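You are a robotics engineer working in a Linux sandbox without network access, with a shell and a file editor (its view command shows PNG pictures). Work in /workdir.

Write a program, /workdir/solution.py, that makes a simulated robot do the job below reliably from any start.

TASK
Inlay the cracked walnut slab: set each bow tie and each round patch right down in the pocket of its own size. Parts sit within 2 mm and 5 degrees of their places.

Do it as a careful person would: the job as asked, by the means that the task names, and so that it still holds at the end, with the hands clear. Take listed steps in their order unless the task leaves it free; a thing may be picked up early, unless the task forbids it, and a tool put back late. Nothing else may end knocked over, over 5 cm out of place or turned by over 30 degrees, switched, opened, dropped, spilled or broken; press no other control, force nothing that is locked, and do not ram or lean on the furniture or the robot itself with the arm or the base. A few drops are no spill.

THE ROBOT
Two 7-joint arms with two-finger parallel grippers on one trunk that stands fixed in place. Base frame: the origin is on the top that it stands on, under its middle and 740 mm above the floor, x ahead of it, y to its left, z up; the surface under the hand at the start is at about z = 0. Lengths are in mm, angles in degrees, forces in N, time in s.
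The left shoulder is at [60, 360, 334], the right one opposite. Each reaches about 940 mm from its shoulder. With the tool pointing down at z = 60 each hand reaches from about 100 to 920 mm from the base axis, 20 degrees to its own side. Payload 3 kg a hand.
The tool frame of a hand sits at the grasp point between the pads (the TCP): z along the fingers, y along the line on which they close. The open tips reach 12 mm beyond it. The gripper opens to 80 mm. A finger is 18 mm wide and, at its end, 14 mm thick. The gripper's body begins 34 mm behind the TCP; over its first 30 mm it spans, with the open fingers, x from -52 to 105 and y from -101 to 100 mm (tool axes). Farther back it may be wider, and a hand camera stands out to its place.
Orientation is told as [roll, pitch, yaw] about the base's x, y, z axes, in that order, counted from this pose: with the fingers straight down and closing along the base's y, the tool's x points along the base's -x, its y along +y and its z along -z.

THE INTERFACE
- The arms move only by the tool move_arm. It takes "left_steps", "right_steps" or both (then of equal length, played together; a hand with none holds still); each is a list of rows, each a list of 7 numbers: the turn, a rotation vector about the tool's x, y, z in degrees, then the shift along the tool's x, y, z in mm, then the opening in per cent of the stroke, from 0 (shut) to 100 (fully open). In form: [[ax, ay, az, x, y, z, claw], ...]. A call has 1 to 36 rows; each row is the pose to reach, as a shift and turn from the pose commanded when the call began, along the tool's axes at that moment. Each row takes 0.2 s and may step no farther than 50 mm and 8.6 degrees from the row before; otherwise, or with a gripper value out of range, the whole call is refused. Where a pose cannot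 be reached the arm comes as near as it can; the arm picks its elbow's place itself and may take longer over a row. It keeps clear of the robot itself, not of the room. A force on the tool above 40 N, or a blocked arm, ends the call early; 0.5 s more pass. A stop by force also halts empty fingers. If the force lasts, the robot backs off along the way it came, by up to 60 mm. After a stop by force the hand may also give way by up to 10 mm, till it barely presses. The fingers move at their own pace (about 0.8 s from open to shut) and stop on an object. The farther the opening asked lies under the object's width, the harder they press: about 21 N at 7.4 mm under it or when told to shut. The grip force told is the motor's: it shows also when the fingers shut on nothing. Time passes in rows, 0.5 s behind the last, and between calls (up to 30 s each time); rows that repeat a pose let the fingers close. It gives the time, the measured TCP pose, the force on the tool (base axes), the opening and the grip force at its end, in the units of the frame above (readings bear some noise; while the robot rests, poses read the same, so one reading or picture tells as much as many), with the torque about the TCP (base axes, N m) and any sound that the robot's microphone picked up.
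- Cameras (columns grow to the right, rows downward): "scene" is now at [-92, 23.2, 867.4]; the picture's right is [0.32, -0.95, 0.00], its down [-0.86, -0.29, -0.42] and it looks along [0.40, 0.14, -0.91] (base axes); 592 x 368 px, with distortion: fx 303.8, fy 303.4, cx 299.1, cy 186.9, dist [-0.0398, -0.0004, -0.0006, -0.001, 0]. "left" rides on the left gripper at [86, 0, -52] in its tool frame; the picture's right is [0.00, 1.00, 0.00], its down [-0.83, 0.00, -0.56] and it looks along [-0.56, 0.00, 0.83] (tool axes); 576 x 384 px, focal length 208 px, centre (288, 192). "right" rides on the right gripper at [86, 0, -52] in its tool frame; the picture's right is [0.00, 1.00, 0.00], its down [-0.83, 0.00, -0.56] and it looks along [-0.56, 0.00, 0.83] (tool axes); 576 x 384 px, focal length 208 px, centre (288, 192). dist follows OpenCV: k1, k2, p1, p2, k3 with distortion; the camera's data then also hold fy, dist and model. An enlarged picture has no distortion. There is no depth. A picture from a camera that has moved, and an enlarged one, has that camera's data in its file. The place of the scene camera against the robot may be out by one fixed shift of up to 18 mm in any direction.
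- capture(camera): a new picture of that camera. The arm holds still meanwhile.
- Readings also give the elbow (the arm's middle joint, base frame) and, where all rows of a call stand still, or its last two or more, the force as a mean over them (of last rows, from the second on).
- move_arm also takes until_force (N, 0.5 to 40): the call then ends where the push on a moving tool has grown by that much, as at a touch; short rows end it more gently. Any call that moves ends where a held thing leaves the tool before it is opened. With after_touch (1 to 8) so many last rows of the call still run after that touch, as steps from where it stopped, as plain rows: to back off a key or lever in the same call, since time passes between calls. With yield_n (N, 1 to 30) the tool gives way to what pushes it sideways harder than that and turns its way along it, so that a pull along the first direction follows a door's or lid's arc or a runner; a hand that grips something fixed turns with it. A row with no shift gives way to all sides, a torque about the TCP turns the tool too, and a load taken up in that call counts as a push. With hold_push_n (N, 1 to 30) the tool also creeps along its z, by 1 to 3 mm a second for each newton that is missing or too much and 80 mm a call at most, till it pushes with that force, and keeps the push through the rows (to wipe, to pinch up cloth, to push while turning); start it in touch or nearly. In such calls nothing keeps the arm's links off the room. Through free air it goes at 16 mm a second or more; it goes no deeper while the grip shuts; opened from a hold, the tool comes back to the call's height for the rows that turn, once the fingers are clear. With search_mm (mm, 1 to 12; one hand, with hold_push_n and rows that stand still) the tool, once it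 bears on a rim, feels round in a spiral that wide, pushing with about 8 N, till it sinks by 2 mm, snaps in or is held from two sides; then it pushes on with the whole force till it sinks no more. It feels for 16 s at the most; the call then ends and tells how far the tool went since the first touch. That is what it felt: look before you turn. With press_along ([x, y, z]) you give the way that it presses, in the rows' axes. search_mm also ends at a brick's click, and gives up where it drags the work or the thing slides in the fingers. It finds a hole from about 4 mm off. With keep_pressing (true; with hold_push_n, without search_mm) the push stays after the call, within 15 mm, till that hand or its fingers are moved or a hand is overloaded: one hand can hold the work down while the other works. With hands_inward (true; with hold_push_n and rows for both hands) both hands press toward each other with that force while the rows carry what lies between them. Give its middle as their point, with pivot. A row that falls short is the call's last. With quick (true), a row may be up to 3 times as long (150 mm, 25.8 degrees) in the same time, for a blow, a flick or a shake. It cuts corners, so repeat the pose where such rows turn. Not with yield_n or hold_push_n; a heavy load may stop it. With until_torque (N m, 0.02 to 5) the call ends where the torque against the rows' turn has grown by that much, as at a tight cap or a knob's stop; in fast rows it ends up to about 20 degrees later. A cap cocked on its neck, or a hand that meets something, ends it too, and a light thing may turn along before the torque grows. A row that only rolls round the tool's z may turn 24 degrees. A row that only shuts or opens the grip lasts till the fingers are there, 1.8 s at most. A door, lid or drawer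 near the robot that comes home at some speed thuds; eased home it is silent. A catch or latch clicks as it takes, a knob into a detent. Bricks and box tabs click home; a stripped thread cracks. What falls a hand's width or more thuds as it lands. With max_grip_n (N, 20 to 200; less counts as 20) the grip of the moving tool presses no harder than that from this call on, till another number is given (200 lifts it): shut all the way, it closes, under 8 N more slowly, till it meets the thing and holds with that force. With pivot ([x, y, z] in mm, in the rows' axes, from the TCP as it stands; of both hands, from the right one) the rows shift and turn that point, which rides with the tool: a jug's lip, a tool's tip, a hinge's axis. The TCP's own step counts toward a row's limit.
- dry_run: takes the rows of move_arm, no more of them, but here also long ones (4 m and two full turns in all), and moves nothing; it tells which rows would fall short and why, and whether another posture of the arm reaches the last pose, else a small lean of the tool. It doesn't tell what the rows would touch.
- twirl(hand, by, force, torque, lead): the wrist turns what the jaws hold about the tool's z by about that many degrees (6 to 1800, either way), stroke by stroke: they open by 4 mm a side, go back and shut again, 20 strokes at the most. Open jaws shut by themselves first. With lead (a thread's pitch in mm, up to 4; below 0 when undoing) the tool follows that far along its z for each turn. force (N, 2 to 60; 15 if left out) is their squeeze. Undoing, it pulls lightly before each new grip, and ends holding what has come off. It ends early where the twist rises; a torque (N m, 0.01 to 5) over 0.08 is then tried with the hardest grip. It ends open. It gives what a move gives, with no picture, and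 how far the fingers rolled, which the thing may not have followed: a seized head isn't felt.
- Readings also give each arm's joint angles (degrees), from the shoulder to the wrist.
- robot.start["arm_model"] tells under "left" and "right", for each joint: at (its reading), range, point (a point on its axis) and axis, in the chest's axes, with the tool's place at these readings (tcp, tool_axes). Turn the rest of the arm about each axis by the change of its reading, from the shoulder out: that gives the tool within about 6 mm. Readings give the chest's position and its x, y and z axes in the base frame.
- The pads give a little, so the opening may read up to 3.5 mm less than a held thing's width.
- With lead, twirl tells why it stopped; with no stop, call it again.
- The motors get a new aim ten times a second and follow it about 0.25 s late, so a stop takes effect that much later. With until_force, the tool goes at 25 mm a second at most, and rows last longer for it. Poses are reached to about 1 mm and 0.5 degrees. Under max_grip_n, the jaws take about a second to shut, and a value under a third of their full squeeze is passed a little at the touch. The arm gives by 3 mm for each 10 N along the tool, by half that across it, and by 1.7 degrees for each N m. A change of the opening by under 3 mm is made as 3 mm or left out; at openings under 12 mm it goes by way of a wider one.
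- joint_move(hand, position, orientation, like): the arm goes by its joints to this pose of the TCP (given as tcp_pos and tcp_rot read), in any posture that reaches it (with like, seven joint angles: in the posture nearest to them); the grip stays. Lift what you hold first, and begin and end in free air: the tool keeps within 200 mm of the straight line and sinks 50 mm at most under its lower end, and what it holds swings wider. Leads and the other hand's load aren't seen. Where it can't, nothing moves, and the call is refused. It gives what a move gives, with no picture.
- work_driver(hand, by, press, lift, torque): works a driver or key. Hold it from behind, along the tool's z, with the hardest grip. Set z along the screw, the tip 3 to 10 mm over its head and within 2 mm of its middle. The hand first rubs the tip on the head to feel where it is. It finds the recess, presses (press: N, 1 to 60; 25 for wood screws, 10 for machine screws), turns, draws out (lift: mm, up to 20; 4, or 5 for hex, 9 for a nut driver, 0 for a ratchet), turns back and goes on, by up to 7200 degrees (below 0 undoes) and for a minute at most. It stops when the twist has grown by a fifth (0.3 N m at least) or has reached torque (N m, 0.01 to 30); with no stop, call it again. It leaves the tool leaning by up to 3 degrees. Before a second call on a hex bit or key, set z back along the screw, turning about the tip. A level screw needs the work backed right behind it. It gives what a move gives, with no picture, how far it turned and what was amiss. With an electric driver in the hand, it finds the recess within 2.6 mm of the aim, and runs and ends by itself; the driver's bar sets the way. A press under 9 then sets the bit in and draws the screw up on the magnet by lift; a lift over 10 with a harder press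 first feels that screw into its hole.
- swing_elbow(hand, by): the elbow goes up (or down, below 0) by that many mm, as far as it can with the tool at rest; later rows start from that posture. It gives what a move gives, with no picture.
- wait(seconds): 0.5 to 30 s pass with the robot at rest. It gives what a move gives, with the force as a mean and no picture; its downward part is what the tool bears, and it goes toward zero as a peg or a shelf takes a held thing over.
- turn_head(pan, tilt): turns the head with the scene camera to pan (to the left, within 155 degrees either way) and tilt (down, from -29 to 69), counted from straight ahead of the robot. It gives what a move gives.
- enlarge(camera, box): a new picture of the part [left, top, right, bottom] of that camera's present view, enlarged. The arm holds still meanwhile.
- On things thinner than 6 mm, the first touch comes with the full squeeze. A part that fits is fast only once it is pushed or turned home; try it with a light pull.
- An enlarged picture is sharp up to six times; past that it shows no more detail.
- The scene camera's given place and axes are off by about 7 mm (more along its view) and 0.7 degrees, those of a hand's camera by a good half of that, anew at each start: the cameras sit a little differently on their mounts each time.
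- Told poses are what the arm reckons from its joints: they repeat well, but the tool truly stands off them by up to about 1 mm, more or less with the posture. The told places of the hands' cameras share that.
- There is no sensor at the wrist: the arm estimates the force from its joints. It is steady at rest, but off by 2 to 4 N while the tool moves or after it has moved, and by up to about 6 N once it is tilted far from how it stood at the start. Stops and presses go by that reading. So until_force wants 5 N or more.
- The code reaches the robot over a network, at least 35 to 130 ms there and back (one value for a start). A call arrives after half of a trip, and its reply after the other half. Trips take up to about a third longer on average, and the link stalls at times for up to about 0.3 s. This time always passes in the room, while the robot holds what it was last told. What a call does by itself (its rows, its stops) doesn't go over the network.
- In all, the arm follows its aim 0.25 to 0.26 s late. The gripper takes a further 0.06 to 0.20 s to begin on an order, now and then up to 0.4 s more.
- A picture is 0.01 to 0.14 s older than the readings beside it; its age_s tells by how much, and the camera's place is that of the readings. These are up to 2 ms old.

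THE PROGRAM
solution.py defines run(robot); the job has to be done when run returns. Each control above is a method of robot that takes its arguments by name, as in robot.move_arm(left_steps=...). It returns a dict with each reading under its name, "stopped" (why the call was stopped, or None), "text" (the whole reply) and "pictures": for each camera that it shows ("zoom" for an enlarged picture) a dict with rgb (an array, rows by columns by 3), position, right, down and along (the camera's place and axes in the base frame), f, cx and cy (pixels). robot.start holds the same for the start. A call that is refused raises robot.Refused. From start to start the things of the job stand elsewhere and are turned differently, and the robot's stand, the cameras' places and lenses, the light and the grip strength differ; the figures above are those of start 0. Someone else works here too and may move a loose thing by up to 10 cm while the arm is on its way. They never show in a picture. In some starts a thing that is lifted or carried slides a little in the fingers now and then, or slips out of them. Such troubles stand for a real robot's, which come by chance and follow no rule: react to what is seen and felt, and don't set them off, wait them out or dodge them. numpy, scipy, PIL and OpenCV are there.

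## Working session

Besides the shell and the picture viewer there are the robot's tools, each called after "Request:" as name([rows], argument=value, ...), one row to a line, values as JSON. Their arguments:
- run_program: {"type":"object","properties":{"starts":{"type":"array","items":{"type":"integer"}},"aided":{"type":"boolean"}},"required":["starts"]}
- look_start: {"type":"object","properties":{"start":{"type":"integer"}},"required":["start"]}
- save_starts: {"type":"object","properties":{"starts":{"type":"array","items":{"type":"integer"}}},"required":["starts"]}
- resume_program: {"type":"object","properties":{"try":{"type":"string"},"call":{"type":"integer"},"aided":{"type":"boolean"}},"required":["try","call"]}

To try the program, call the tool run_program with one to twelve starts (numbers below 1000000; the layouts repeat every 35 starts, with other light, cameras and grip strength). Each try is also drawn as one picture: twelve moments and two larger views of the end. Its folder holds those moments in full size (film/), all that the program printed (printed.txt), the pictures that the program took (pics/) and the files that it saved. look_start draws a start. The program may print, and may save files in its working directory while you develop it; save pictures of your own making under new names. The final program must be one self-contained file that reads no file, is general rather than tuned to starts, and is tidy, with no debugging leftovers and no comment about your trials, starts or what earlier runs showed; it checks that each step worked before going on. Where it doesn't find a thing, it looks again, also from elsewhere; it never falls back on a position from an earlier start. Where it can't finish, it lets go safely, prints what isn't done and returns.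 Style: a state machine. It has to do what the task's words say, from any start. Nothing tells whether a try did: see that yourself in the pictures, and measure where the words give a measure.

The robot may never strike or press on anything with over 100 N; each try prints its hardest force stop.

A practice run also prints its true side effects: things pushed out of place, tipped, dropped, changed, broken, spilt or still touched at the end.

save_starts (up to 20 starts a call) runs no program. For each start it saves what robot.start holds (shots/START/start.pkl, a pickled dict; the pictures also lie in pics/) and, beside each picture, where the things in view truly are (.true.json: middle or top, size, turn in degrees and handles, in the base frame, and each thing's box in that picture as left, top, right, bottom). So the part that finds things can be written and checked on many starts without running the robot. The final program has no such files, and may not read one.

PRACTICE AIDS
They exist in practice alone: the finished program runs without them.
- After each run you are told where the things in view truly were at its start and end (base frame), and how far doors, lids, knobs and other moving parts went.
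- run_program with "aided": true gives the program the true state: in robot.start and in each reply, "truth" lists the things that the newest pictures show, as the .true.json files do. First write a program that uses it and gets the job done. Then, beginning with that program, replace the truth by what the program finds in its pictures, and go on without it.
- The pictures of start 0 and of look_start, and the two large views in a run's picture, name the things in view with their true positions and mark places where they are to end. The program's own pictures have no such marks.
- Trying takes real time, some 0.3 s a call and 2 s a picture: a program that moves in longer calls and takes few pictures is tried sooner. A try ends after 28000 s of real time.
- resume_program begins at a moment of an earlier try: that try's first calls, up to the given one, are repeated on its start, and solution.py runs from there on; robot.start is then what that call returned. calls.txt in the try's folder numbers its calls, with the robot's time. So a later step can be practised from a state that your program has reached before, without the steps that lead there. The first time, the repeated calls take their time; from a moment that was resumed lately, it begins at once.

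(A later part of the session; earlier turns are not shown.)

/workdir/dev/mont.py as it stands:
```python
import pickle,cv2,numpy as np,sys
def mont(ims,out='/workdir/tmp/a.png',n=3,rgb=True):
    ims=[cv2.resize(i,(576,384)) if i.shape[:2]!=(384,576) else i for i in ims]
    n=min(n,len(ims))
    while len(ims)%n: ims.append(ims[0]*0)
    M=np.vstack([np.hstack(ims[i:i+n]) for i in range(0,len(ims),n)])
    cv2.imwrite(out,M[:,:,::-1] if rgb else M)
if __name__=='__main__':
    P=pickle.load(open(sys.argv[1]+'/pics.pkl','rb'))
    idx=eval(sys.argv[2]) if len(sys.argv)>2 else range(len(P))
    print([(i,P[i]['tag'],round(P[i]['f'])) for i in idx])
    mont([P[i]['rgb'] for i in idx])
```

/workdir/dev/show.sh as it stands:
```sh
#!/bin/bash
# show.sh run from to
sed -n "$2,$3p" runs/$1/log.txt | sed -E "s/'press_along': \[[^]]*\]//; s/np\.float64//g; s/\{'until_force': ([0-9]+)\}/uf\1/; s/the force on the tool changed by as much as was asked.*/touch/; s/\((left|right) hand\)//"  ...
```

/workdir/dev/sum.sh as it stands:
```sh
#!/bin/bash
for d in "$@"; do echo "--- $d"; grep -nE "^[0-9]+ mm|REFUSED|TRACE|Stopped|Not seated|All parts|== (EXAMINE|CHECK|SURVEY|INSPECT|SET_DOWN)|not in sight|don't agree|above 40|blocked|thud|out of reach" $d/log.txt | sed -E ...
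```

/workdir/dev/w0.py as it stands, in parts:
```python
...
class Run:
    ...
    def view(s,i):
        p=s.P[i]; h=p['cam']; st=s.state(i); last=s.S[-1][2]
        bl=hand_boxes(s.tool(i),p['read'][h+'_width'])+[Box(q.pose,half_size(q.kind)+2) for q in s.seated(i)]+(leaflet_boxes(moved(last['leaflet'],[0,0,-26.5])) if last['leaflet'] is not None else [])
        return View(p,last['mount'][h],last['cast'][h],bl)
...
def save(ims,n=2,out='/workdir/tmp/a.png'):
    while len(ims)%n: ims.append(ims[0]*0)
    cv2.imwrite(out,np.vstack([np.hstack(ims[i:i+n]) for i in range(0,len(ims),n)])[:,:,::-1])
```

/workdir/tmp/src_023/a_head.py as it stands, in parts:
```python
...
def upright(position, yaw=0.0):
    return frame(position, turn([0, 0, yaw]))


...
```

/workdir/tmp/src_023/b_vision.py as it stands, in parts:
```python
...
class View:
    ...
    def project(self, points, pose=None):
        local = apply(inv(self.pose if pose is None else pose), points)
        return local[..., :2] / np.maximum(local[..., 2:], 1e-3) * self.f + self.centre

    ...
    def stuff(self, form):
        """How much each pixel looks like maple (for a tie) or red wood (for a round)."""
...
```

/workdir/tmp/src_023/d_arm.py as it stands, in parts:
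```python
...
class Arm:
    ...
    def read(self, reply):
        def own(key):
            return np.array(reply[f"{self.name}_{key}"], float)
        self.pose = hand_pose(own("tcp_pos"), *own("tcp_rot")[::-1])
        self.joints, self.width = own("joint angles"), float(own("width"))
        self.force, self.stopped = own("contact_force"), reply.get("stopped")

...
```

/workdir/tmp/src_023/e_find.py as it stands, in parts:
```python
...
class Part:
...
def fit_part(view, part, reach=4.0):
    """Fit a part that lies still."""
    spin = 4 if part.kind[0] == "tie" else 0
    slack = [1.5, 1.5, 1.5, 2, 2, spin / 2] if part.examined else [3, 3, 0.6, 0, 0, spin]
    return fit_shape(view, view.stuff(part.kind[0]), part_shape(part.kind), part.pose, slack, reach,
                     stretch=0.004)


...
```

```bash
cd /workdir; dev/sum.sh runs/023_*; for s in 44 62 68; do grep -n "passed its limit" runs/023_start$s/log.txt | cut -c1-200; done
```

```text
--- runs/023_start36
67:SURVEY |104:96 mm bow tie: has shifted|336:60 mm bow tie: has shifted|517:30 mm round patch: has shifted|565:25 mm round patch: has shifted|694:INSPECT|700:All parts are seated.|
--- runs/023_start40
66:SURVEY |168:84 mm bow tie: no way to the pocket|172:84 mm bow tie: no way to the pocket|175:#132 REF it found no way there; no|350:60 mm bow tie: no longer where it was|710:INSPECT|716:All parts are seated.|
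--- runs/023_start44
61:SURVEY |99:#75 REF it found no way there; no|320:60 mm bow tie: slipped out of the fingers|343:SET_DOWN|548:#370 REF it found no way there; no|709:INSPECT|715:All parts are seated.|
--- runs/023_start45
64:SURVEY |162:#123 REF it found no way there; no|342:SET_DOWN|544:SET_DOWN|558:EXAMINE|593:SET_DOWN|607:EXAMINE|805:INSPECT|812:All parts are seated.|
--- runs/023_start47
66:SURVEY |163:SET_DOWN|297:72 mm bow tie: slipped out of the fingers|368:60 mm bow tie: slipped out of the fingers|434:SET_DOWN|447:60 mm bow tie: slipped out of the fingers|606:#415 REF it found no way there; no|819:INSPECT|826:All parts are seated.|
--- runs/023_start51
66:SURVEY |93:EXAMINE |344:60 mm bow tie: out of reach|365:48 mm bow tie: slipped out of the fingers|373:EXAMINE|500:35 mm round patch: slipped out of the fingers|733:INSPECT|738:SURVEY|763:60 mm bow tie: out of reach|765:INSPECT|769:SURVEY|835:INSPECT|841:All parts are seated.|
--- runs/023_start52
64:SURVEY |140:96 mm bow tie: stands 2.1 mm off its seat|149:EXAMINE|216:SET_DOWN|516:#368 REF it found no way there; no|771:INSPECT|777:All parts are seated.|
--- runs/023_start55
61:SURVEY |225:SET_DOWN|339:SET_DOWN|737:INSPECT|743:All parts are seated.|
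--- runs/023_start62
68:SURVEY |668:INSPECT|674:All parts are seated.|
--- runs/023_start63
61:SURVEY |319:SET_DOWN|574:#391 REF it found no way there; no|693:INSPECT|701:All parts are seated.|
--- runs/023_start67
62:SURVEY |308:SET_DOWN|625:20 mm round patch: slipped out of the fingers|634:EXAMINE|680:20 mm round patch: slipped out of the fingers|703:20 mm round patch: no longer where it was|713:EXAMINE|753:SET_DOWN|757:20 mm round patch: slipped out of the fingers|816:20 mm round patch: out of reach|819:INSPECT|825:SURVEY|844:20 mm round patch: out of reach|847:INSPECT|851:SURVEY|877:20 mm round patch: out of reach|880:INSPECT|885:Not seated: 20 mm round patch|
--- runs/023_start68
67:SURVEY |95:EXAMINE |188:SET_DOWN|390:60 mm bow tie: out of reach|690:INSPECT|695:SURVEY|763:INSPECT|770:All parts are seated.|
608:#409 t562.7 move_ r {'until_force': 7} [291.8, -190.3, 51.7] [-0.2, 0.2, 90.2] F [-0.6, 0.3, 1.5] w 24.2 q [135, 40, -73, 165, 89, 38, -111] ['stops so far: 1, the hardest at 40 N', 'stopped in ro
140:#109 t155.8 move_ l {'hold_push_n': 13, 'press_along': [1.3552527156068805e-20, -0.0034906514152237326, 0.9999939076577905]} [354.0, 357.4, 62.1] [0.1, 0.0, 3.8] F [-1.7, 1.1, 4.2] w 0.0 q [64, 6,
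167:#132 t189.5 move_ l {'hold_push_n': 13, 'press_along': [0.001745328365898309, -0.0017453257076118663, 0.9999969538288953]} [354.1, 356.9, 62.3] [0.0, -0.1, 3.8] F [-4.7, 2.5, 5.9] w 0.0 q [63, 6, 
```

View /workdir/runs/023_start67/film.png

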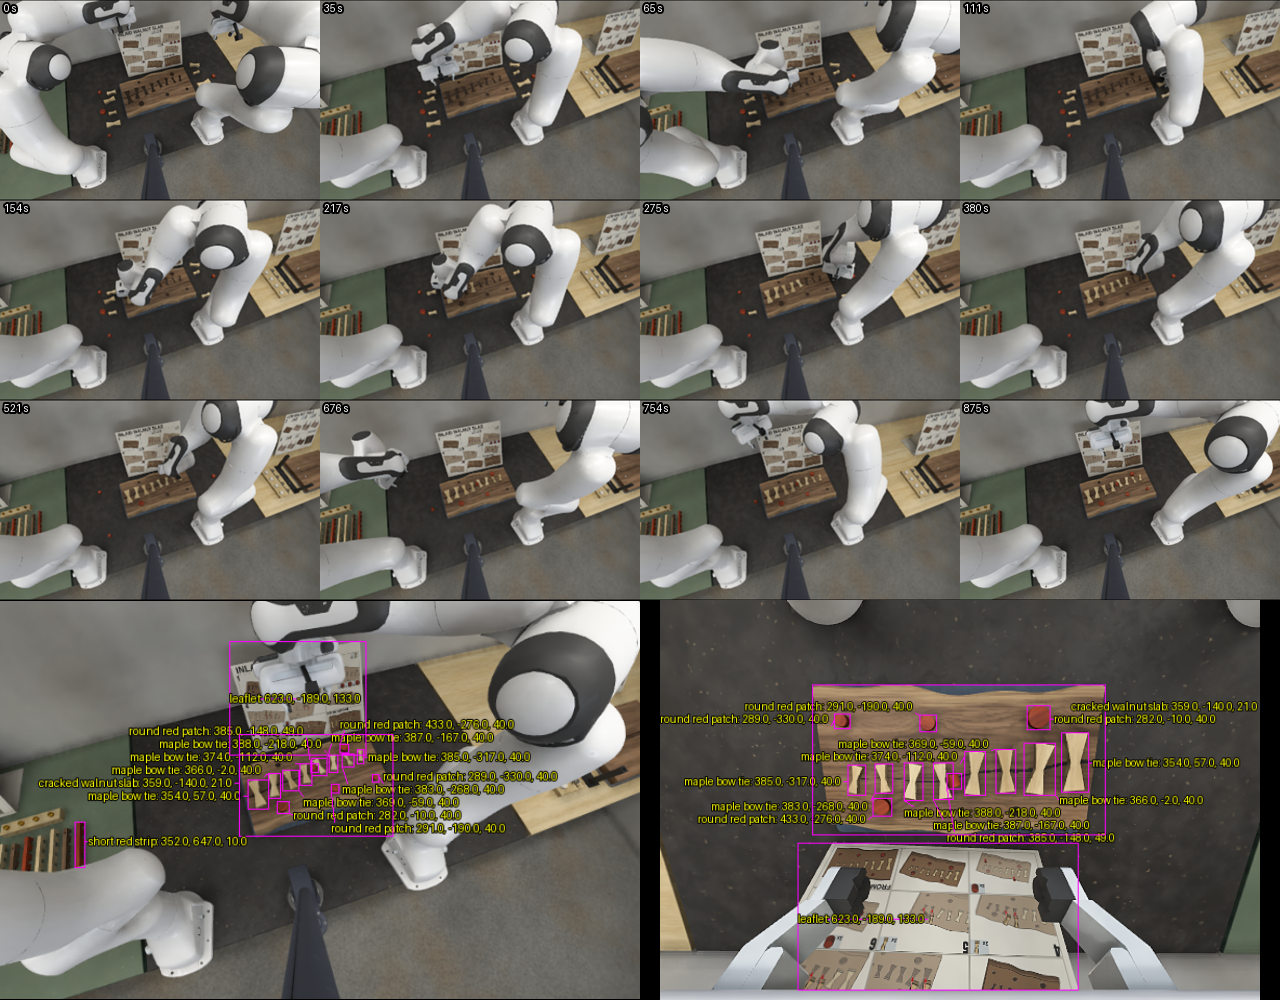

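```bash
cd /workdir; dev/show.sh 023_start67 618 760 190 | grep -v "joint [lr]  " ; dev/show.sh 023_start67 756 885 400 | grep -vE "^#|fit " | tail -42
```

```text
== CARRY ('round', 20)
#425 t594.2 wait r {'seconds': 0.6} [490.1, -619.9, 430.0] [-0.2, 0.2, -29.8] F [-0.3, 0.3, 0.4] w 0.0 q [-29, -10, -2, 116, -1, 75, -1] 
20 mm round patch: slipped out of the fingers
== RECOVER ('round', 20)
#428 t600.3 move_ l  [394.1, -148.1, 280.2] [0.2, 29.9, -44.9] F [-1.4, -0.6, -0.6] w 80.0 q [55, 34, 0, 76, 5, 100, 10] 
#429 enlarge left pic71
  strays [('round', [384.0, -144.0, 50.0], 314)] leaflet [625.8, -192.2, 26.5, 88.0]
  parts 1 [(20, [150.4, 226.3, 10.4, 0.0])]
== CHOOSE ('round', 20)
== EXAMINE ('round', 20)
#431 enlarge left pic72
#436 enlarge left pic73
#439 enlarge left pic74
#444 enlarge left pic75
  strays [] leaflet [625.8, -192.2, 26.5, 88.0]
  parts 2 [(20, [385.3, -147.6, 49.0, -148.8, 90]), (20, [150.4, 226.3, 10.4, 0.0])]
== CHOOSE ('round', 20)
  way right [150.4, 226.3, 24.3, -90.0] tilt 15 cost 351 w 20 36 taker None
  cpu 4.8
== APPROACH ('round', 20)
#455 t644.5 move_ r  [150.4, 215.5, 64.8] [-0.1, -15.0, 90.1] F [0.7, -0.1, 0.9] w 36.0 q [75, 29, 6, 129, -1, 7, -10] 
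#456 enlarge right pic76
  fit fit_part [151.9 226.2  10.5] -0.0 seen 1.0 agree 1.0 scale 1.001
== PICK ('round', 20)
#457 t645.9 move_ r uf10 [151.7, 219.6, 48.8] [-0.1, -14.9, 90.1] F [-0.4, -0.4, 1.9] w 36.0 q [75, 32, 5, 127, -1, 6, -10] 
#458 t647.5 move_ r uf10 [151.4, 226.5, 25.0] [-0.1, -15.0, 90.1] F [-0.3, -0.9, 2.2] w 36.0 q [76, 36, 5, 125, -2, 4, -10] 
#459 t648.6 move_ r  [151.6, 226.3, 25.0] [0.4, -15.1, 90.0] F [-0.3, -0.8, 2.0] w 19.2 q [75, 37, 6, 125, -1, 4, -10] 
#460 t649.8 move_ r  [152.4, 215.0, 64.1] [-0.1, -15.0, 89.5] F [0.1, -0.4, 0.4] w 19.2 q [75, 30, 6, 129, -1, 7, -9] 
#461 enlarge right pic77
  fit measure_in_hand [152.6 215.4  49.7] -0.6 seen 0.59 agree 1.0 scale 1.0
  inhand [ 3.3 -0.2 14. ] [-0.267 -0.011 -0.964]
== CARRY ('round', 20)
#463 t653.0 wait r {'seconds': 0.6} [250.3, 177.3, 76.7] [-5.7, -16.6, 90.0] F [-0.5, -1.4, 0.6] w 0.0 q [62, 27, 5, 133, -19, 3, -4] 
20 mm round patch: slipped out of the fingers
== RECOVER ('round', 20)
#466 t658.7 move_ r  [270.4, 196.6, 241.7] [0.1, 30.0, 45.2] F [-1.6, 0.1, 1.5] w 80.0 q [62, 31, 5, 86, 8, 91, 20] 
#467 enlarge right pic78
  strays [] leaflet [625.8, -192.2, 26.5, 88.0]
  parts 2 [(20, [385.3, -147.6, 49.0, -148.8, 90]), (20, [316.9, 179.4, 10.5, -0.0])]
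== CHOOSE ('round', 20)
  way left [316.9, 179.4, 23.5, -30.0] tilt 0 cost 132 w 20 36 taker None
  cpu 4.6
== APPROACH ('round', 20)
#476 t680.5 move_ l  [317.1, 179.5, 65.0] [0.2, 0.0, 150.0] F [0.1, -0.9, 1.2] w 36.0 q [38, 4, -2, 170, 3, 6, -177] 
#477 enlarge left pic79
  fit fit_part [316.2 179.6  11. ] 0.0 seen 1.0 agree 0.29 scale 1.002
20 mm round patch: no longer where it was
== RECOVER ('round', 20)
#481 t688.7 move_ l  [335.7, 160.9, 241.1] [0.0, 30.0, -45.2] F [-0.3, -1.6, -1.1] w 80.0 q [39, -10, -2, 142, -4, 78, -5] 
#482 enlarge left pic80
  strays [('round', [316.0, 179.0, 10.0], 532)] leaflet [625.8, -192.2, 26.5, 88.0]
  parts 1 [(20, [385.3, -147.6, 49.0, -148.8, 90])]
== CHOOSE ('round', 20)
== EXAMINE ('round', 20)
#484 enlarge left pic81
#488 enlarge left pic82
#498 enlarge right pic83
#503 enlarge right pic84
  strays [] leaflet [625.8, -192.2, 26.5, 88.0]
  parts 2 [(20, [385.3, -147.6, 49.0, -148.8, 90]), (20, [316.2, 179.3, 10.0, -177.4, 90])]
== CHOOSE ('round', 20)
  way right [320.7, 179.6, 20.0, 2.9] tilt 22 cost 131 w 20.0 36.0 taker left
  cpu 6.1
== APPROACH ('round', 20)
#505 t731.6 move_ r  [336.8, 180.1, 58.9] [-0.1, -22.1, -176.9] F [-0.3, 0.1, 0.7] w 36.0 q [62, 40, -4, 102, 26, 54, -142] 
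#506 enlarge right pic85
  fit fit_part [316.9 179.3   9.9] 2.9 seen 1.0 agree 0.98 scale 1.001
== PICK ('round', 20)
#507 t733.0 move_ r uf10 [330.5, 180.6, 43.2] [-0.1, -22.1, -177.4] F [-0.4, 0.4, 0.9] w 36.0 q [62, 41, -3, 102, 26, 52, -142] 
#508 t734.6 move_ r uf10 [320.7, 179.6, 19.7] [0.2, -22.2, -177.1] F [-0.9, -0.4, 1.6] w 36.0 q [62, 43, -2, 103, 27, 50, -142] 
#509 t736.0 move_ r  [320.7, 179.5, 19.6] [0.2, -22.2, -177.1] F [-0.9, -0.4, 1.6] w 19.2 q [62, 43, -2, 103, 27, 50, -142] 
#510 t737.1 move_ r  [338.2, 180.3, 59.3] [0.2, -22.2, -177.2] F [0.0, -0.8, 0.5] w 19.2 q [62, 40, -4, 102, 26, 55, -142] 
#511 enlarge right pic86
  fit measure_in_hand [334.5 180.4  49.6] 2.7 seen 0.53 agree 0.71 scale 1.0
  inhand [ 0.2 -0.3 10.4] [-0.927  0.001  0.375]
== SET_DOWN ('round', 20)
#514 t742.2 wait r {'seconds': 0.6} [372.6, 167.3, 52.4] [17.8, 14.7, 156.8] F [0.4, 0.4, 0.3] w 0.0 q [65, 43, -2, 96, -16, 59, -81] 
20 mm round patch: slipped out of the fingers
== RECOVER ('round', 20)
20 mm round patch: slipped out of the fingers
== RECOVER ('round', 20)
  strays [] leaflet [625.8, -192.2, 26.5, 88.0]
  parts 2 [(20, [385.3, -147.6, 49.0, -148.8, 90]), (20, [363.9, 149.4, 10.4, -0.0])]
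== CHOOSE ('round', 20)
  way left [363.9, 149.4, 23.4, 60.0] tilt 0 cost 94 w 20 36 taker None
  cpu 4.4
== APPROACH ('round', 20)
== PICK ('round', 20)
  inhand [ 0.1  0.7 12.4] [-0.007  0.012 -1.   ]
== CARRY ('round', 20)
== AIM ('round', 20)
  inhand [ 0.4  0.1 13.1] [ 0.01   0.005 -1.   ]
  pocket [289.5, -330.9, 39.0, -0.0] goal [289.1, -330.5, 52.6, -29.9]
== INSERT ('round', 20)
== PRESS ('round', 20)
== CHOOSE ('round', 20)
20 mm round patch: out of reach
  cpu 5.3
== CHOOSE ('round', 20)
== INSPECT ('round', 20)
== SURVEY ('round', 20)
  strays [('tie', [480.0, -757.0, 10.0], 9999), ('tie', [196.0, -757.0, 10.0], 9999)] leaflet [625.8, -192.2, 26.5, 88.0]
  parts 1 [(20, [385.3, -147.6, 49.0, -148.8, 90])]
== CHOOSE ('round', 20)
20 mm round patch: out of reach
  cpu 5.0
== CHOOSE ('round', 20)
== INSPECT ('round', 20)
== SURVEY ('round', 20)
  strays [('tie', [469.0, -760.0, 10.0], 9513), ('tie', [186.0, -761.0, 10.0], 8718), ('tie', [244.0, -311.0, 50.0], 31), ('tie', [244.0, -217.0, 50.0], 17), ('tie', [239.0, -254.0, 50.0], 8), ('tie', [468.0, 31.0, 50.0], 7), ('tie', [464.0, -0.0, 50.0], 6)] leaflet [625.8, -192.2, 26.5, 88.0]
  parts 1 [(20, [385.3, -147.6, 49.0, -148.8, 90])]
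== CHOOSE ('round', 20)
20 mm round patch: out of reach
  cpu 5.1
== CHOOSE ('round', 20)
== INSPECT ('round', 20)
== FINISH ('round', 20)
Not seated: 20 mm round patch
```

```bash
cd /workdir; python3 dev/mont.py runs/023_start67 "[71,72,73,74,75,85]"; cat dev/p1.py
```

```text
[(71, '#429', 242), (72, '#431', 410), (73, '#436', 551), (74, '#439', 550), (75, '#444', 644), (85, '#506', 878)]
import os,pickle,time,sys,glob,json
for f in sorted(glob.glob('/workdir/src/[a-f]_*.py')): exec(compile(open(f).read(),f,'exec'))
LAY=[(('tie',96),355,157,4),(('tie',84),367,97,-8),(('tie',72),370,41,7),(('tie',72),375,-13,-5),(('tie',60),388,-67,10),(('tie',60),389,-119,-12),(('tie',48),385,-169,8),(('tie',48),387,-217,-15),(('round',35),283,89,0),(('round',30),435,-176,0),(('round',25),293,-91,0),(('round',20),444,64,0),(('round',20),291,-231,0)]
def world(s):
    class R: start=pickle.load(open(f'/workdir/shots/{s}/start.pkl','rb'))
    T={}
    L=[t for f in glob.glob(f'/workdir/shots/{s}/pics/*.true.json') for t in json.load(open(f))['things']]
    for f in glob.glob(f'/workdir/runs/00[67]_start{s}/truth.pkl'): L+=pickle.load(open(f,'rb'))
    for t in L: T[(t['name'],tuple(t['centre']))]=t
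    T=list(T.values())
    arms=[Arm(R,h) for h in SIDE]; room=Room(arms)
    sl=[t for t in T if 'slab' in t['name']]
    c=np.array(sl[0]['centre'][:2]) if sl else np.array([310,-190.])
    room.slab=Box(upright([*c,19.5],90),np.array([235,133,19.5]))
    lf=[t for t in T if t['name']=='leaflet' and abs(t['centre'][1]-c[1])<300]
    room.leaflet=leaflet_boxes(upright([*lf[0]['centre'][:2],0],lf[0]['yaw']) if lf else upright([c[0]+290,c[1],0],90))
    room.pockets=[Pocket(k,upright([x-360+c[0],y+40+c[1],39],a)) for k,x,y,a in LAY]
    for t in T:
        if 'bow tie' in t['name'] or 'round red' in t['name']:
            room.parts.append(Part(('tie' if 'tie' in t['name'] else 'round',int(round(t['size'][0]))),upright([*t['centre'][:2],10.5],t['yaw'])))
    return room,bool(lf)
if __name__=='__main__':
  for s in eval(sys.argv[1]):
    room,lf=world(s); t0=time.time(); out=[]; n=len(room.parts)
    if os.environ.get('Q1'):
        for a in room.arms:
            q1=float(os.environ['Q1']); a.parked=np.array([q1,-3,-32-q1,116,0,70,0.])
    park={a:a.parked for a in room.arms}
    for a in room.arms: a.joints=park[a]
    def go(a,q,balls):
        room.other(a).joints=park[room.other(a)]
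        r=room.route(a,q,balls)
        if r is None and len(sys.argv)>2:
            for x in (a.joints,q): print('  X',x.round(),a.chain.place(x)[1][0,:3,3].round(),room.arm_gap(a,x).round(),room.arm_gap(a,x,True).round(),room.hand_gap(a,a.chain.place(x)[1],balls).round())
        a.joints=q
        return 'X' if r is None else str(len(r))
    for pk in room.pockets:
        P=[p for p in room.parts if p.kind==pk.kind]
        if not P: out.append('-'); pk.filled=True; continue
        w=waist(pk.kind); opts=[]; INS=[]
        for pitch in (0,15,-15):
            if pitch and (INS or pk.kind[0]=='tie') and (opts or pk.kind[0]=='tie'): break
            Hs=seating_holds(pk.kind,pitch)
            for a in room.arms:
                i=room.insertion(a,pk,None,inv(Hs[0].tool),w)
                if i:
                    INS.append(i); opts+=[(g.cost+i.cost,p,g,i) for p in P for g in [room.grasp(a,p,Hs)] if g]
        if opts:
            c,p,g,i=min(opts,key=lambda o:o[0]); a=g.arm; ins={a:i}; r=go(a,g.posture,hand_balls(g.opening)); room.parts.remove(p); a.joints=room.posture(a,[moved(g.pose,[0,0,42])],near=g.posture)[0]
            r+=go(a,ins[a].posture,hand_balls(g.hold.width,Box(inv(g.pose)@p.pose,half_size(p.kind))))
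            if g.cost>120 or ins[a].cost>120 or 'X' in r or tilt_of(g.pose)>1: out.append(f'{a.name[0]}t{tilt_of(g.pose):.0f}:{g.cost:.0f}+{ins[a].cost:.0f}/{r}')
        else:
            tk=cheapest(INS)
            if not tk: out.append('NOINS'); room.parts.remove(P[0]); continue
            TP=round(tilt_of(tk.pose)); tk=tk.arm; TP=TP if TP==0 or room.insertion(tk,pk,None,inv(seating_holds(pk.kind,TP)[0].tool),w) else -TP
            opts=[(g.cost,p,g) for a in room.arms for p in P for g in [room.grasp(a,p,fetching_holds(p.kind))] if g]
            if not opts: out.append(f'NOGRASP{pk.kind}{[p.pose[:2,3] for p in P]}'); room.parts.remove(P[0]); continue
            c,p,g=min(opts,key=lambda o:o[0]); a=g.arm; r=go(a,g.posture,hand_balls(g.opening)); H=inv(g.pose)@p.pose
            d=next(iter(room.resting_places(a,p,H,g.hold,tk,seating_holds(p.kind,TP))),None); room.parts.remove(p)
            if d is None: out.append('NOREST'); continue
            r+=go(a,d.posture,hand_balls(g.hold.width,Box(H,half_size(p.kind))))
            out.append(f'[{a.name[0]}{g.cost:.0f} t{tilt_of(g.pose):.0f} w{g.hold.width:.0f} {p.pose[0,3]:.0f},{p.pose[1,3]:.0f} {d.cost:.0f}@{d.pose[0,3]:.0f},{d.pose[1,3]:.0f}/{r} {tk.name[0]}]')
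        pk.filled=True
    print(s,n,'' if lf else 'nolf',' '.join(out),f'{time.time()-t0:.0f}s',flush=True)
```

View /workdir/tmp/a.png

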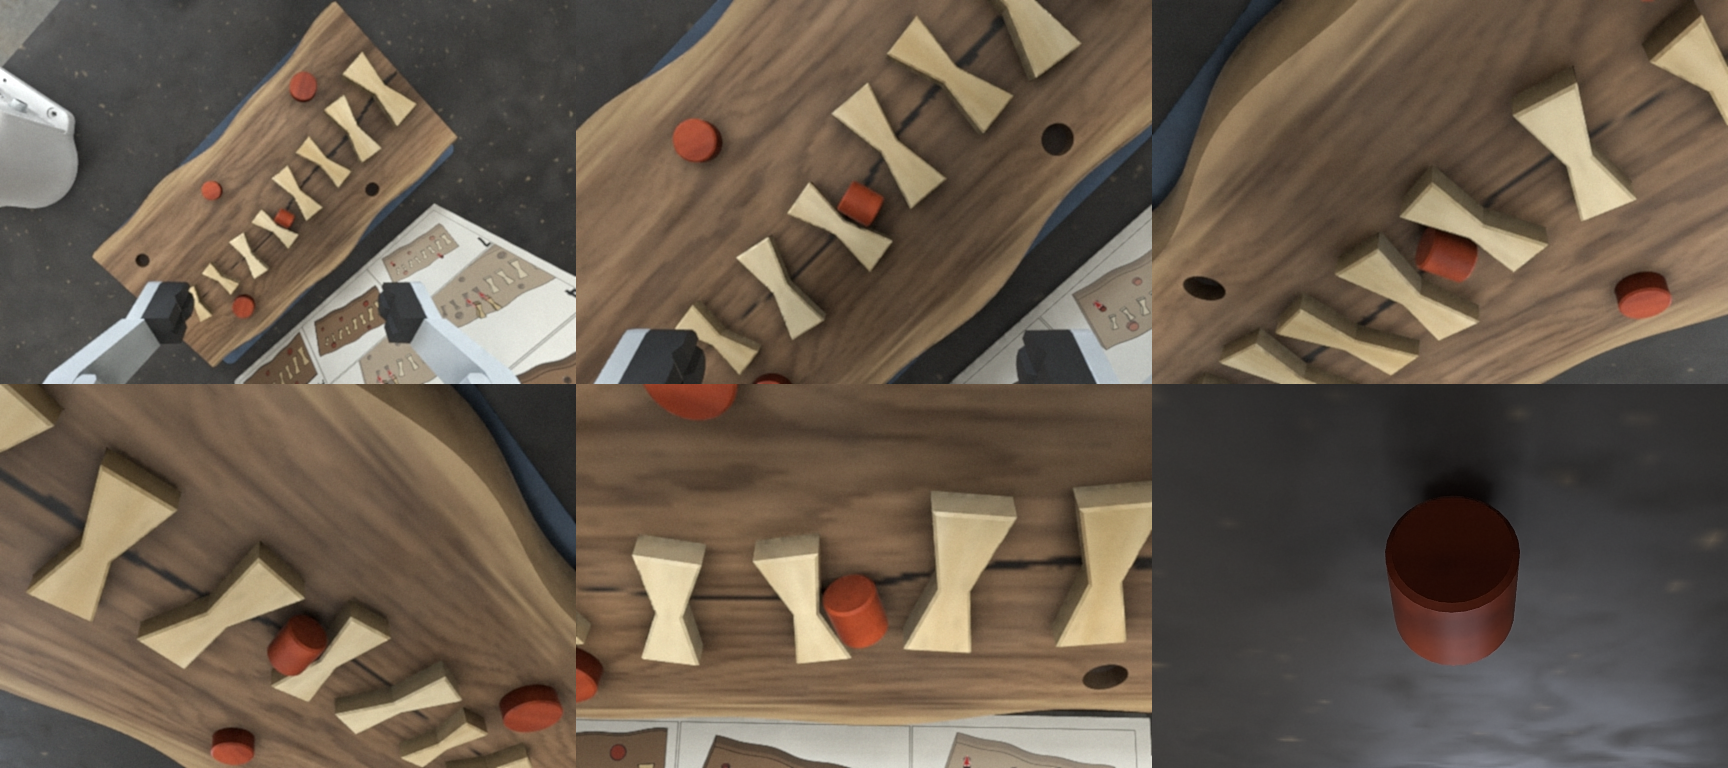

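```bash
cd /workdir; dev/show.sh 023_start51 60 845 600 | grep -E "parts|out of reach|way|SURVEY|strays" | sed -n '1,6p;8,14p' | cut -c1-640; echo ...; dev/show.sh 023_start51 733 845 220 | grep -vE "joint [lr]  " | head -70
```

```text
== SURVEY 
  strays [('tie', [477.0, -458.0, 10.0], 9999), ('tie', [195.0, -458.0, 10.0], 9653), ('tie', [180.0, -87.0, 10.0], 222)] leaflet [674.4, 44.3, 26.5, 88.5]
  parts 12 [(96, [320.8, -160.4, 10.5, -88.6]), (84, [227.5, 490.2, 10.4, 81.3]), (72, [465.2, -143.2, 10.4, -92.5]), (72, [387.8, 478.7, 10.4, 78.6]), (60, [547.5, 432.7, 10.6, 74.3]), (48, [375.8, -151.1, 10.5, 62.8]), (48, [326.0, 445.4, 10.5, 86.8]), (35, [297.7, 530.0, 10.5, -0.0]), (30, [247.4, -224.8, 10.4, 0.0]), (25, [399.2, -214.4, 10.5, -0.0]), (20, [495.5, 494.6, 10.4, 0.0]), (20, [179.3, 586.4, 10.4, 0.0])]
  strays [('tie', [195.0, -458.0, 10.0], 9653), ('tie', [180.0, -87.0, 10.0], 222)] leaflet [674.4, 44.3, 26.5, 88.5]
  parts 13 [(96, [320.8, -160.4, 10.5, -88.6]), (84, [227.5, 490.2, 10.4, 81.3]), (72, [465.2, -143.2, 10.4, -92.5]), (72, [387.8, 478.7, 10.4, 78.6]), (60, [547.5, 432.7, 10.6, 74.3]), (60, [413.4, -488.8, 40.7, -23.6, 15]), (48, [375.8, -151.1, 10.5, 62.8]), (48, [326.0, 445.4, 10.5, 86.8]), (35, [297.7, 530.0, 10.5, -0.0]), (30, [247.4, -224.8, 10.4, 0.0]), (25, [399.2, -214.4, 10.5, -0.0]), (20, [495.5, 494.6, 10.4, 0.0]), (20, [179.3, 586.4, 10.4, 0.0])]
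  way right [320.8, -160.4, 23.5, -88.6] tilt 0 cost 87 w 19.4 35.4 taker None
  way left [387.8, 478.7, 23.4, 78.6] tilt 0 cost 41 w 15.5 31.5 taker None
  way right [465.2, -143.2, 23.4, -92.5] tilt 0 cost 61 w 15.5 31.5 taker None
  way left [547.5, 432.7, 23.6, -105.7] tilt 0 cost 22 w 13.6 29.6 taker None
60 mm bow tie: out of reach
  way left [375.8, -151.1, 23.5, 62.8] tilt 0 cost 2 w 11.7 27.7 taker None
  strays [('tie', [375.0, -30.0, 50.0], 677)] leaflet [674.4, 44.3, 26.5, 88.5]
  parts 7 [(60, [413.4, -488.8, 40.7, -23.6, 15]), (48, [326.0, 445.4, 10.5, 86.8]), (35, [297.7, 530.0, 10.5, -0.0]), (30, [247.4, -224.8, 10.4, 0.0]), (25, [399.2, -214.4, 10.5, -0.0]), (20, [495.5, 494.6, 10.4, 0.0]), (20, [179.3, 586.4, 10.4, 0.0])]
...
== INSPECT ('round', 20)
#503 t695.1 move_ l  [401.0, 158.7, 334.6] [0.0, 22.0, -0.1] F [-0.5, -2.0, 1.7] w 79.8 q [23, -14, 2, 132, 10, 83, 22] 
#504 capture left pic82
== SURVEY ('round', 20)
#512 t709.0 move_ r  [389.9, 248.2, 339.8] [-0.2, 30.1, -0.1] F [-2.2, -0.2, -1.2] w 79.8 q [51, 42, 5, 56, 21, 99, 56] 
#513 enlarge right pic83
#516 enlarge right pic84
#518 enlarge right pic85
#523 enlarge left pic86
#525 enlarge left pic87
  strays [('tie', [487.0, -457.0, 10.0], 9999), ('tie', [209.0, -458.0, 10.0], 9704), ('tie', [189.0, -116.0, 10.0], 543), ('tie', [180.0, -86.0, 10.0], 254), ('tie', [243.0, 45.0, 50.0], 85)] leaflet [674.4, 44.3, 26.5,
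  parts 1 [(60, [413.4, -488.8, 40.7, -23.6, 15])]
== CHOOSE ('round', 20)
60 mm bow tie: out of reach
== CHOOSE ('tie', 60)
== INSPECT ('tie', 60)
#528 capture left pic88
== SURVEY ('tie', 60)
#534 enlarge right pic89
#536 enlarge right pic90
#539 enlarge right pic91
#541 enlarge right pic92
#545 enlarge left pic93
#547 enlarge left pic94
  strays [('tie', [476.0, -460.0, 10.0], 9362), ('tie', [199.0, -461.0, 10.0], 8192), ('tie', [22.0, -431.0, 10.0], 1100), ('tie', [468.0, 314.0, 50.0], 44), ('tie', [477.0, 134.0, 50.0], 16), ('tie', [239.0, 17.0, 50.0]
  parts 2 [(60, [413.4, -488.8, 40.7, -23.6, 15]), (60, [182.4, -115.0, 10.6, -77.7])]
  cpu 3.2
== CHOOSE ('tie', 60)
  way left [182.4, -115.0, 23.6, 102.3] tilt 0 cost 9 w 13.6 29.6 taker None
== APPROACH ('tie', 60)
#551 t761.4 move_ l  [182.4, -114.8, 65.5] [0.0, 0.2, -77.7] F [-1.1, -2.1, 1.5] w 29.4 q [75, 20, 0, 138, 0, 21, -2] 
#552 enlarge left pic95
  fit fit_part [ 182.9 -116.8   11.1] -77.6 seen 1.0 agree 0.98 scale 1.002
== PICK ('tie', 60)
#553 t762.9 move_ l uf10 [182.9, -115.8, 49.6] [0.1, -0.2, -77.7] F [-0.5, -2.3, 2.5] w 29.4 q [75, 23, 0, 138, -1, 19, -2] 
#554 t764.4 move_ l uf10 [182.7, -117.6, 23.7] [0.1, -0.2, -77.7] F [0.6, -1.8, 1.2] w 29.4 q [75, 27, 0, 136, -1, 16, -1] 
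#555 t765.8 move_ l  [182.6, -117.6, 23.8] [0.0, 0.1, -77.3] F [0.3, -1.5, 1.3] w 13.1 q [75, 27, 0, 136, -1, 16, -1] 
#556 t767.1 move_ l  [183.1, -116.4, 66.3] [0.0, -0.1, -77.8] F [0.5, -1.8, 1.4] w 13.1 q [74, 20, 1, 138, -1, 21, -2] 
#557 enlarge left pic96
  fit measure_in_hand [ 183.3 -115.3   54. ] -78.1 seen 0.61 agree 0.97 scale 1.0
  inhand [ 1.1  0.5 12.3] [-0.001 -0.001 -1.   ]
== CARRY ('tie', 60)
== AIM ('tie', 60)
#563 enlarge left pic97
  fit measure_in_hand [412.4 136.8  86.4] 9.6 seen 0.62 agree 0.94 scale 1.0
#564 enlarge left pic98
  fit fit_pocket [387.9 133.   39.3] 10.0 seen 0.73 agree 0.98 scale 1.0
  inhand [ 1.3 -1.  12.7] [ 0.003 -0.003 -1.   ]
  pocket [387.9, 133.0, 39.0, 10.0] goal [389.0, 134.3, 52.2, -169.6]
== INSERT ('tie', 60)
#565 t774.6 move_ l  [389.2, 133.5, 81.6] [-0.2, 0.1, 10.5] F [-1.0, -1.9, 1.5] w 13.1 q [32, 8, 2, 156, 0, 16, 45] 
#566 t775.7 move_ l uf12 [388.8, 134.1, 69.6] [-0.2, 0.1, 10.5] F [0.1, -0.5, 0.3] w 13.1 q [32, 10, 2, 156, -1, 14, 45] 
#567 t777.7 move_ l uf7 [388.9, 134.0, 52.8] [-0.2, 0.1, 10.5] F [0.6, -0.5, -0.8] w 13.1 q [33, 14, 2, 155, -1, 11, 46] ['stopped in row 6 : touch
#568 t778.8 wait r {'seconds': 0.6} [490.1, -620.4, 429.9] [-0.1, 0.2, -30.0] F [-0.5, 0.2, -0.9] w 79.8 q [-30, -11, -1, 116, 0, 75, -1] 
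#569 t780.0 move_ l  [388.9, 134.1, 52.7] [-0.2, 0.1, 10.5] F [0.7, -0.7, -0.9] w 23.0 q [33, 14, 2, 155, -1, 11, 46] 
#570 t781.7 move_ l  [390.1, 134.7, 78.5] [0.2, 0.1, 10.5] F [0.9, -1.2, 0.2] w 23.0 q [32, 9, 2, 156, -1, 16, 46] 
== PRESS ('tie', 60)
#571 t782.9 move_ l  [389.9, 134.8, 78.3] [0.2, 0.1, 10.5] F [0.8, -1.6, 0.1] w 0.0 q [32, 9, 2, 156, -1, 16, 46] 
#572 t785.7 move_ l uf8 [388.2, 133.4, 62.3] [0.2, 0.1, 10.5] F [0.5, -2.1, 1.4] w 0.0 q [33, 12, 2, 155, -2, 13, 46] ['stopped in row 11 : touch
#573 t786.9 move_ l {'hold_push_n': 13, } [388.3, 133.4, 62.3] [0.1, 0.0, 10.5] F [-3.9, 1.3, 15.5] w 0.0 q [33, 12, 2, 155, -2, 13, 46] 
#574 t787.9 move_ l  [387.8, 133.9, 89.4] [0.2, 0.1, 10.5] F [1.1, -1.8, 0.5] w 0.0 q [32, 6, 2, 156, -1, 18, 46] 
== CHOOSE ('tie', 60)
== INSPECT ('tie', 60)
#577 t792.7 move_ l  [401.7, 159.3, 334.6] [-0.1, 21.9, 0.0] F [-0.5, -2.1, 1.9] w 80.0 q [28, -14, -2, 132, 9, 82, 23] 
#578 capture left pic99
== FINISH ('tie', 60)
All parts are seated.
```

```bash
cd /workdir; dev/show.sh 023_start68 60 110 700 | grep -E "parts|strays"; dev/show.sh 023_start68 690 765 220 | grep -vE "joint [lr]  " | head -32; python3 dev/mont.py runs/023_start68 "range(16,25)"
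```

```text
  strays [('tie', [473.0, -458.0, 10.0], 9999), ('tie', [202.0, -458.0, 10.0], 9698), ('tie', [243.0, 27.0, 50.0], 120), ('tie', [467.0, 306.0, 50.0], 60)] leaflet [652.0, 89.7, 26.5, 86.0]
  parts 12 [(96, [319.5, -224.0, 10.5, -83.7]), (84, [172.5, 486.0, 10.5, -74.8]), (72, [472.3, -189.1, 10.5, -90.2]), (72, [387.8, 466.2, 10.4, -83.3]), (60, [447.1, 460.5, 10.5, -72.6]), (48, [401.7, -154.5, 10.4, 72.9]), (48, [307.9, 493.5, 10.4, -89.3]), (35, [257.8, 513.4, 10.3, 0.0]), (30, [133.0, -199.8, 10.3, 0.0]), (25, [394.0, -264.6, 10.3, 0.0]), (20, [509.7, 492.0, 10.4, -0.0]), (20, [381.9, 567.8, 10.4, 0.0])]
== INSPECT ('round', 20)
#480 t633.6 move_ l  [402.1, 158.5, 335.0] [0.2, 22.1, -0.2] F [-1.3, 2.0, -0.2] w 80.0 q [26, -14, 0, 131, 9, 83, 23] []
#481 capture left pic75
== SURVEY ('round', 20)
#489 t646.8 move_ r  [389.8, 248.1, 339.5] [-0.1, 30.0, -0.1] F [0.1, -0.4, -1.1] w 80.0 q [51, 42, 5, 57, 21, 99, 56] []
#490 enlarge right pic76
#493 enlarge right pic77
#495 enlarge right pic78
#500 enlarge left pic79
#502 enlarge left pic80
  strays [('tie', [211.0, -457.0, 10.0], 9999), ('tie', [255.0, -72.0, 50.0], 144), ('tie', [247.0, 76.0, 50.0], 78)] leaflet [652.0, 89.7, 26.5, 86.0]
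  parts 2 [(60, [411.8, -487.5, 42.2, -19.5, 26]), (60, [244.7, -137.6, 10.5, -89.9])]
== CHOOSE ('round', 20)
  way left [244.7, -137.6, 23.5, 90.1] tilt 0 cost 8 w 13.6 29.6 taker None
== APPROACH ('tie', 60)
#508 t673.6 move_ l  [244.9, -137.4, 65.6] [0.0, 0.0, -89.7] F [-1.3, 2.9, -1.0] w 29.2 q [71, 25, -1, 131, 1, 25, -21] []
#509 enlarge left pic81
  fit fit_part [ 245.4 -137.8   10.8] -90.1 seen 1.0 agree 0.99 scale 1.001
== PICK ('tie', 60)
#510 t674.9 move_ l uf10 [244.5, -138.2, 48.5] [0.0, 0.0, -90.2] F [-1.6, 3.3, 0.0] w 29.2 q [70, 27, -1, 130, 1, 23, -21] []
#511 t676.4 move_ l uf10 [245.9, -137.7, 24.4] [0.0, 0.0, -90.2] F [-2.3, 3.9, 1.0] w 29.2 q [70, 31, 0, 129, 1, 20, -21] []
#512 t677.7 move_ l  [245.9, -137.6, 24.6] [0.0, 0.0, -90.2] F [-2.2, 3.9, 1.4] w 12.9 q [70, 31, 0, 129, 1, 20, -21] []
#513 t678.9 move_ l  [245.6, -137.9, 66.0] [0.0, 0.0, -90.3] F [-2.2, 2.9, -3.1] w 12.9 q [70, 25, 0, 130, 0, 25, -21] []
#514 enlarge left pic82
  fit measure_in_hand [ 246.8 -137.6   52.3] -90.5 seen 0.6 agree 1.0 scale 1.0
  inhand [ 0.3  1.2 13.7] [ 0.001 -0.009 -1.   ]
== CARRY ('tie', 60)
== AIM ('tie', 60)
#519 enlarge left pic83
  fit measure_in_hand [363.7 130.3  85.7] -169.6 seen 0.61 agree 0.99 scale 1.0
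#520 enlarge left pic84
  fit fit_pocket [388.9 133.5  39.3] 9.9 seen 0.75 agree 0.98 scale 1.0
[(16, '#64', 208), (17, '#66', 386), (18, '#69', 346), (19, '#71', 383), (20, '#75', 353), (21, '#77', 390), (22, '#84', 644), (23, '#96', 631), (24, '#107', 423)]
```

View /workdir/tmp/a.png

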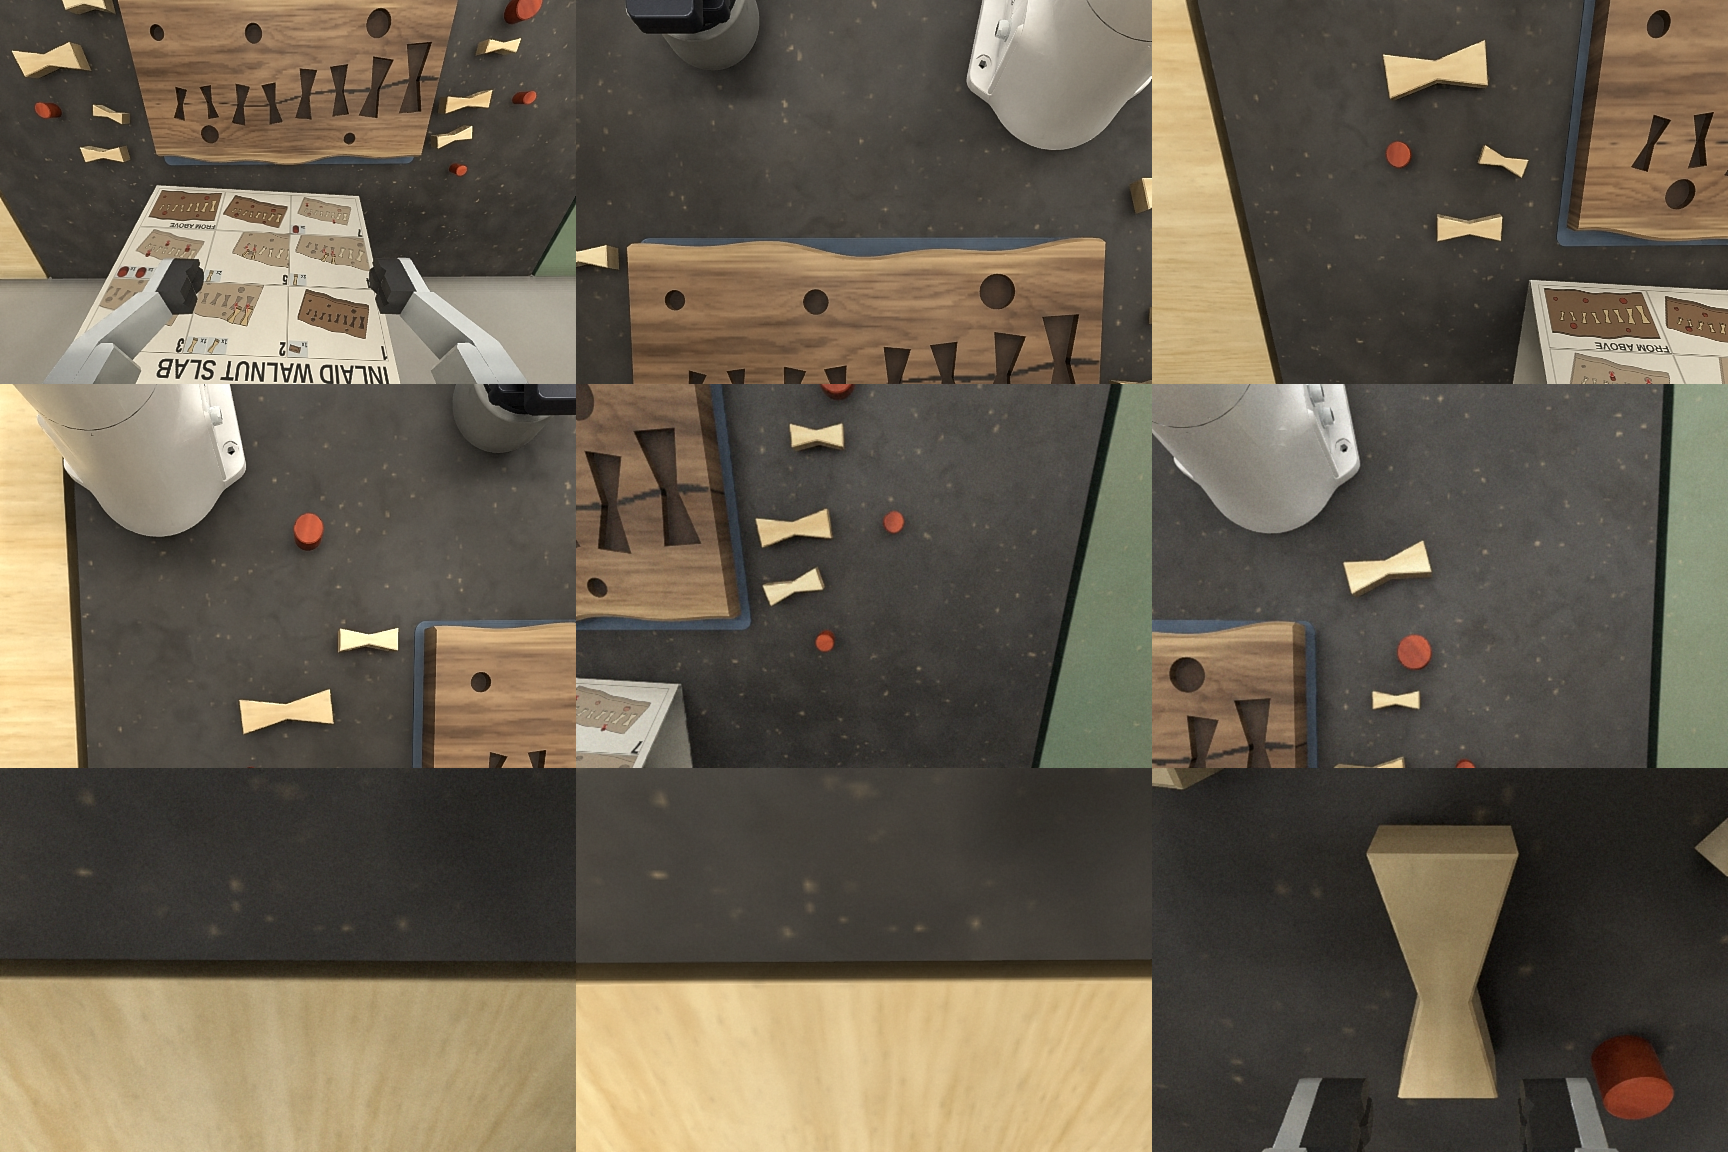

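```bash
cd /workdir; cat > dev/r4.py <<'E'
exec(open('/workdir/dev/w0.py').read())
np.set_printoptions(suppress=True,precision=2,linewidth=200)
ims=[]
for d,idx,pose in (('023_start68',(19,),upright([244.7,-137.6,10.5],90)),('023_start51',(19,85),upright([182.4,-116,10.5],-78))):
    R=Run(d)
    for i in idx:
        v=R.view(i); uv=v.project(pose[:3,3]+[0,0,10]); x,y=np.int32(uv)
        print(d,i,uv,R.S[-1][2]['cast'][R.P[i]['cam']],v.rgb[y,x-15],v.hue[y,x-15],v.rgb[y,x+15],v.hue[y,x+15],fit_part(v,Part(('tie',60),pose)).agree)
        c=lambda im:cv2.resize(cv2.getRectSubPix(np.uint8(im),(120,90),tuple(map(float,uv))),None,fx=4,fy=4,interpolation=cv2.INTER_NEAREST)
        ims+=[c(v.rgb),c(np.dstack([v.stuff('tie')*255]*3))]
save(ims,2)
E
python3 dev/r4.py
```

```text
023_start68 19 [368.54 254.75] [0.07 0.11] [254. 253. 201.] [-0.06  0.12] [255. 255. 202.] [-0.07  0.11] 0.7006802721088435
023_start51 19 [392.59 192.57] [0.04 0.02] [255. 255. 236.] [-0.04  0.06] [255. 255. 233.] [-0.04  0.07] 0.5664335664335665
023_start51 85 [398.42 176.76] [0.04 0.02] [255. 254. 227.] [-0.04  0.09] [253. 254. 228.] [-0.05  0.08] 0.6068965517241379
```

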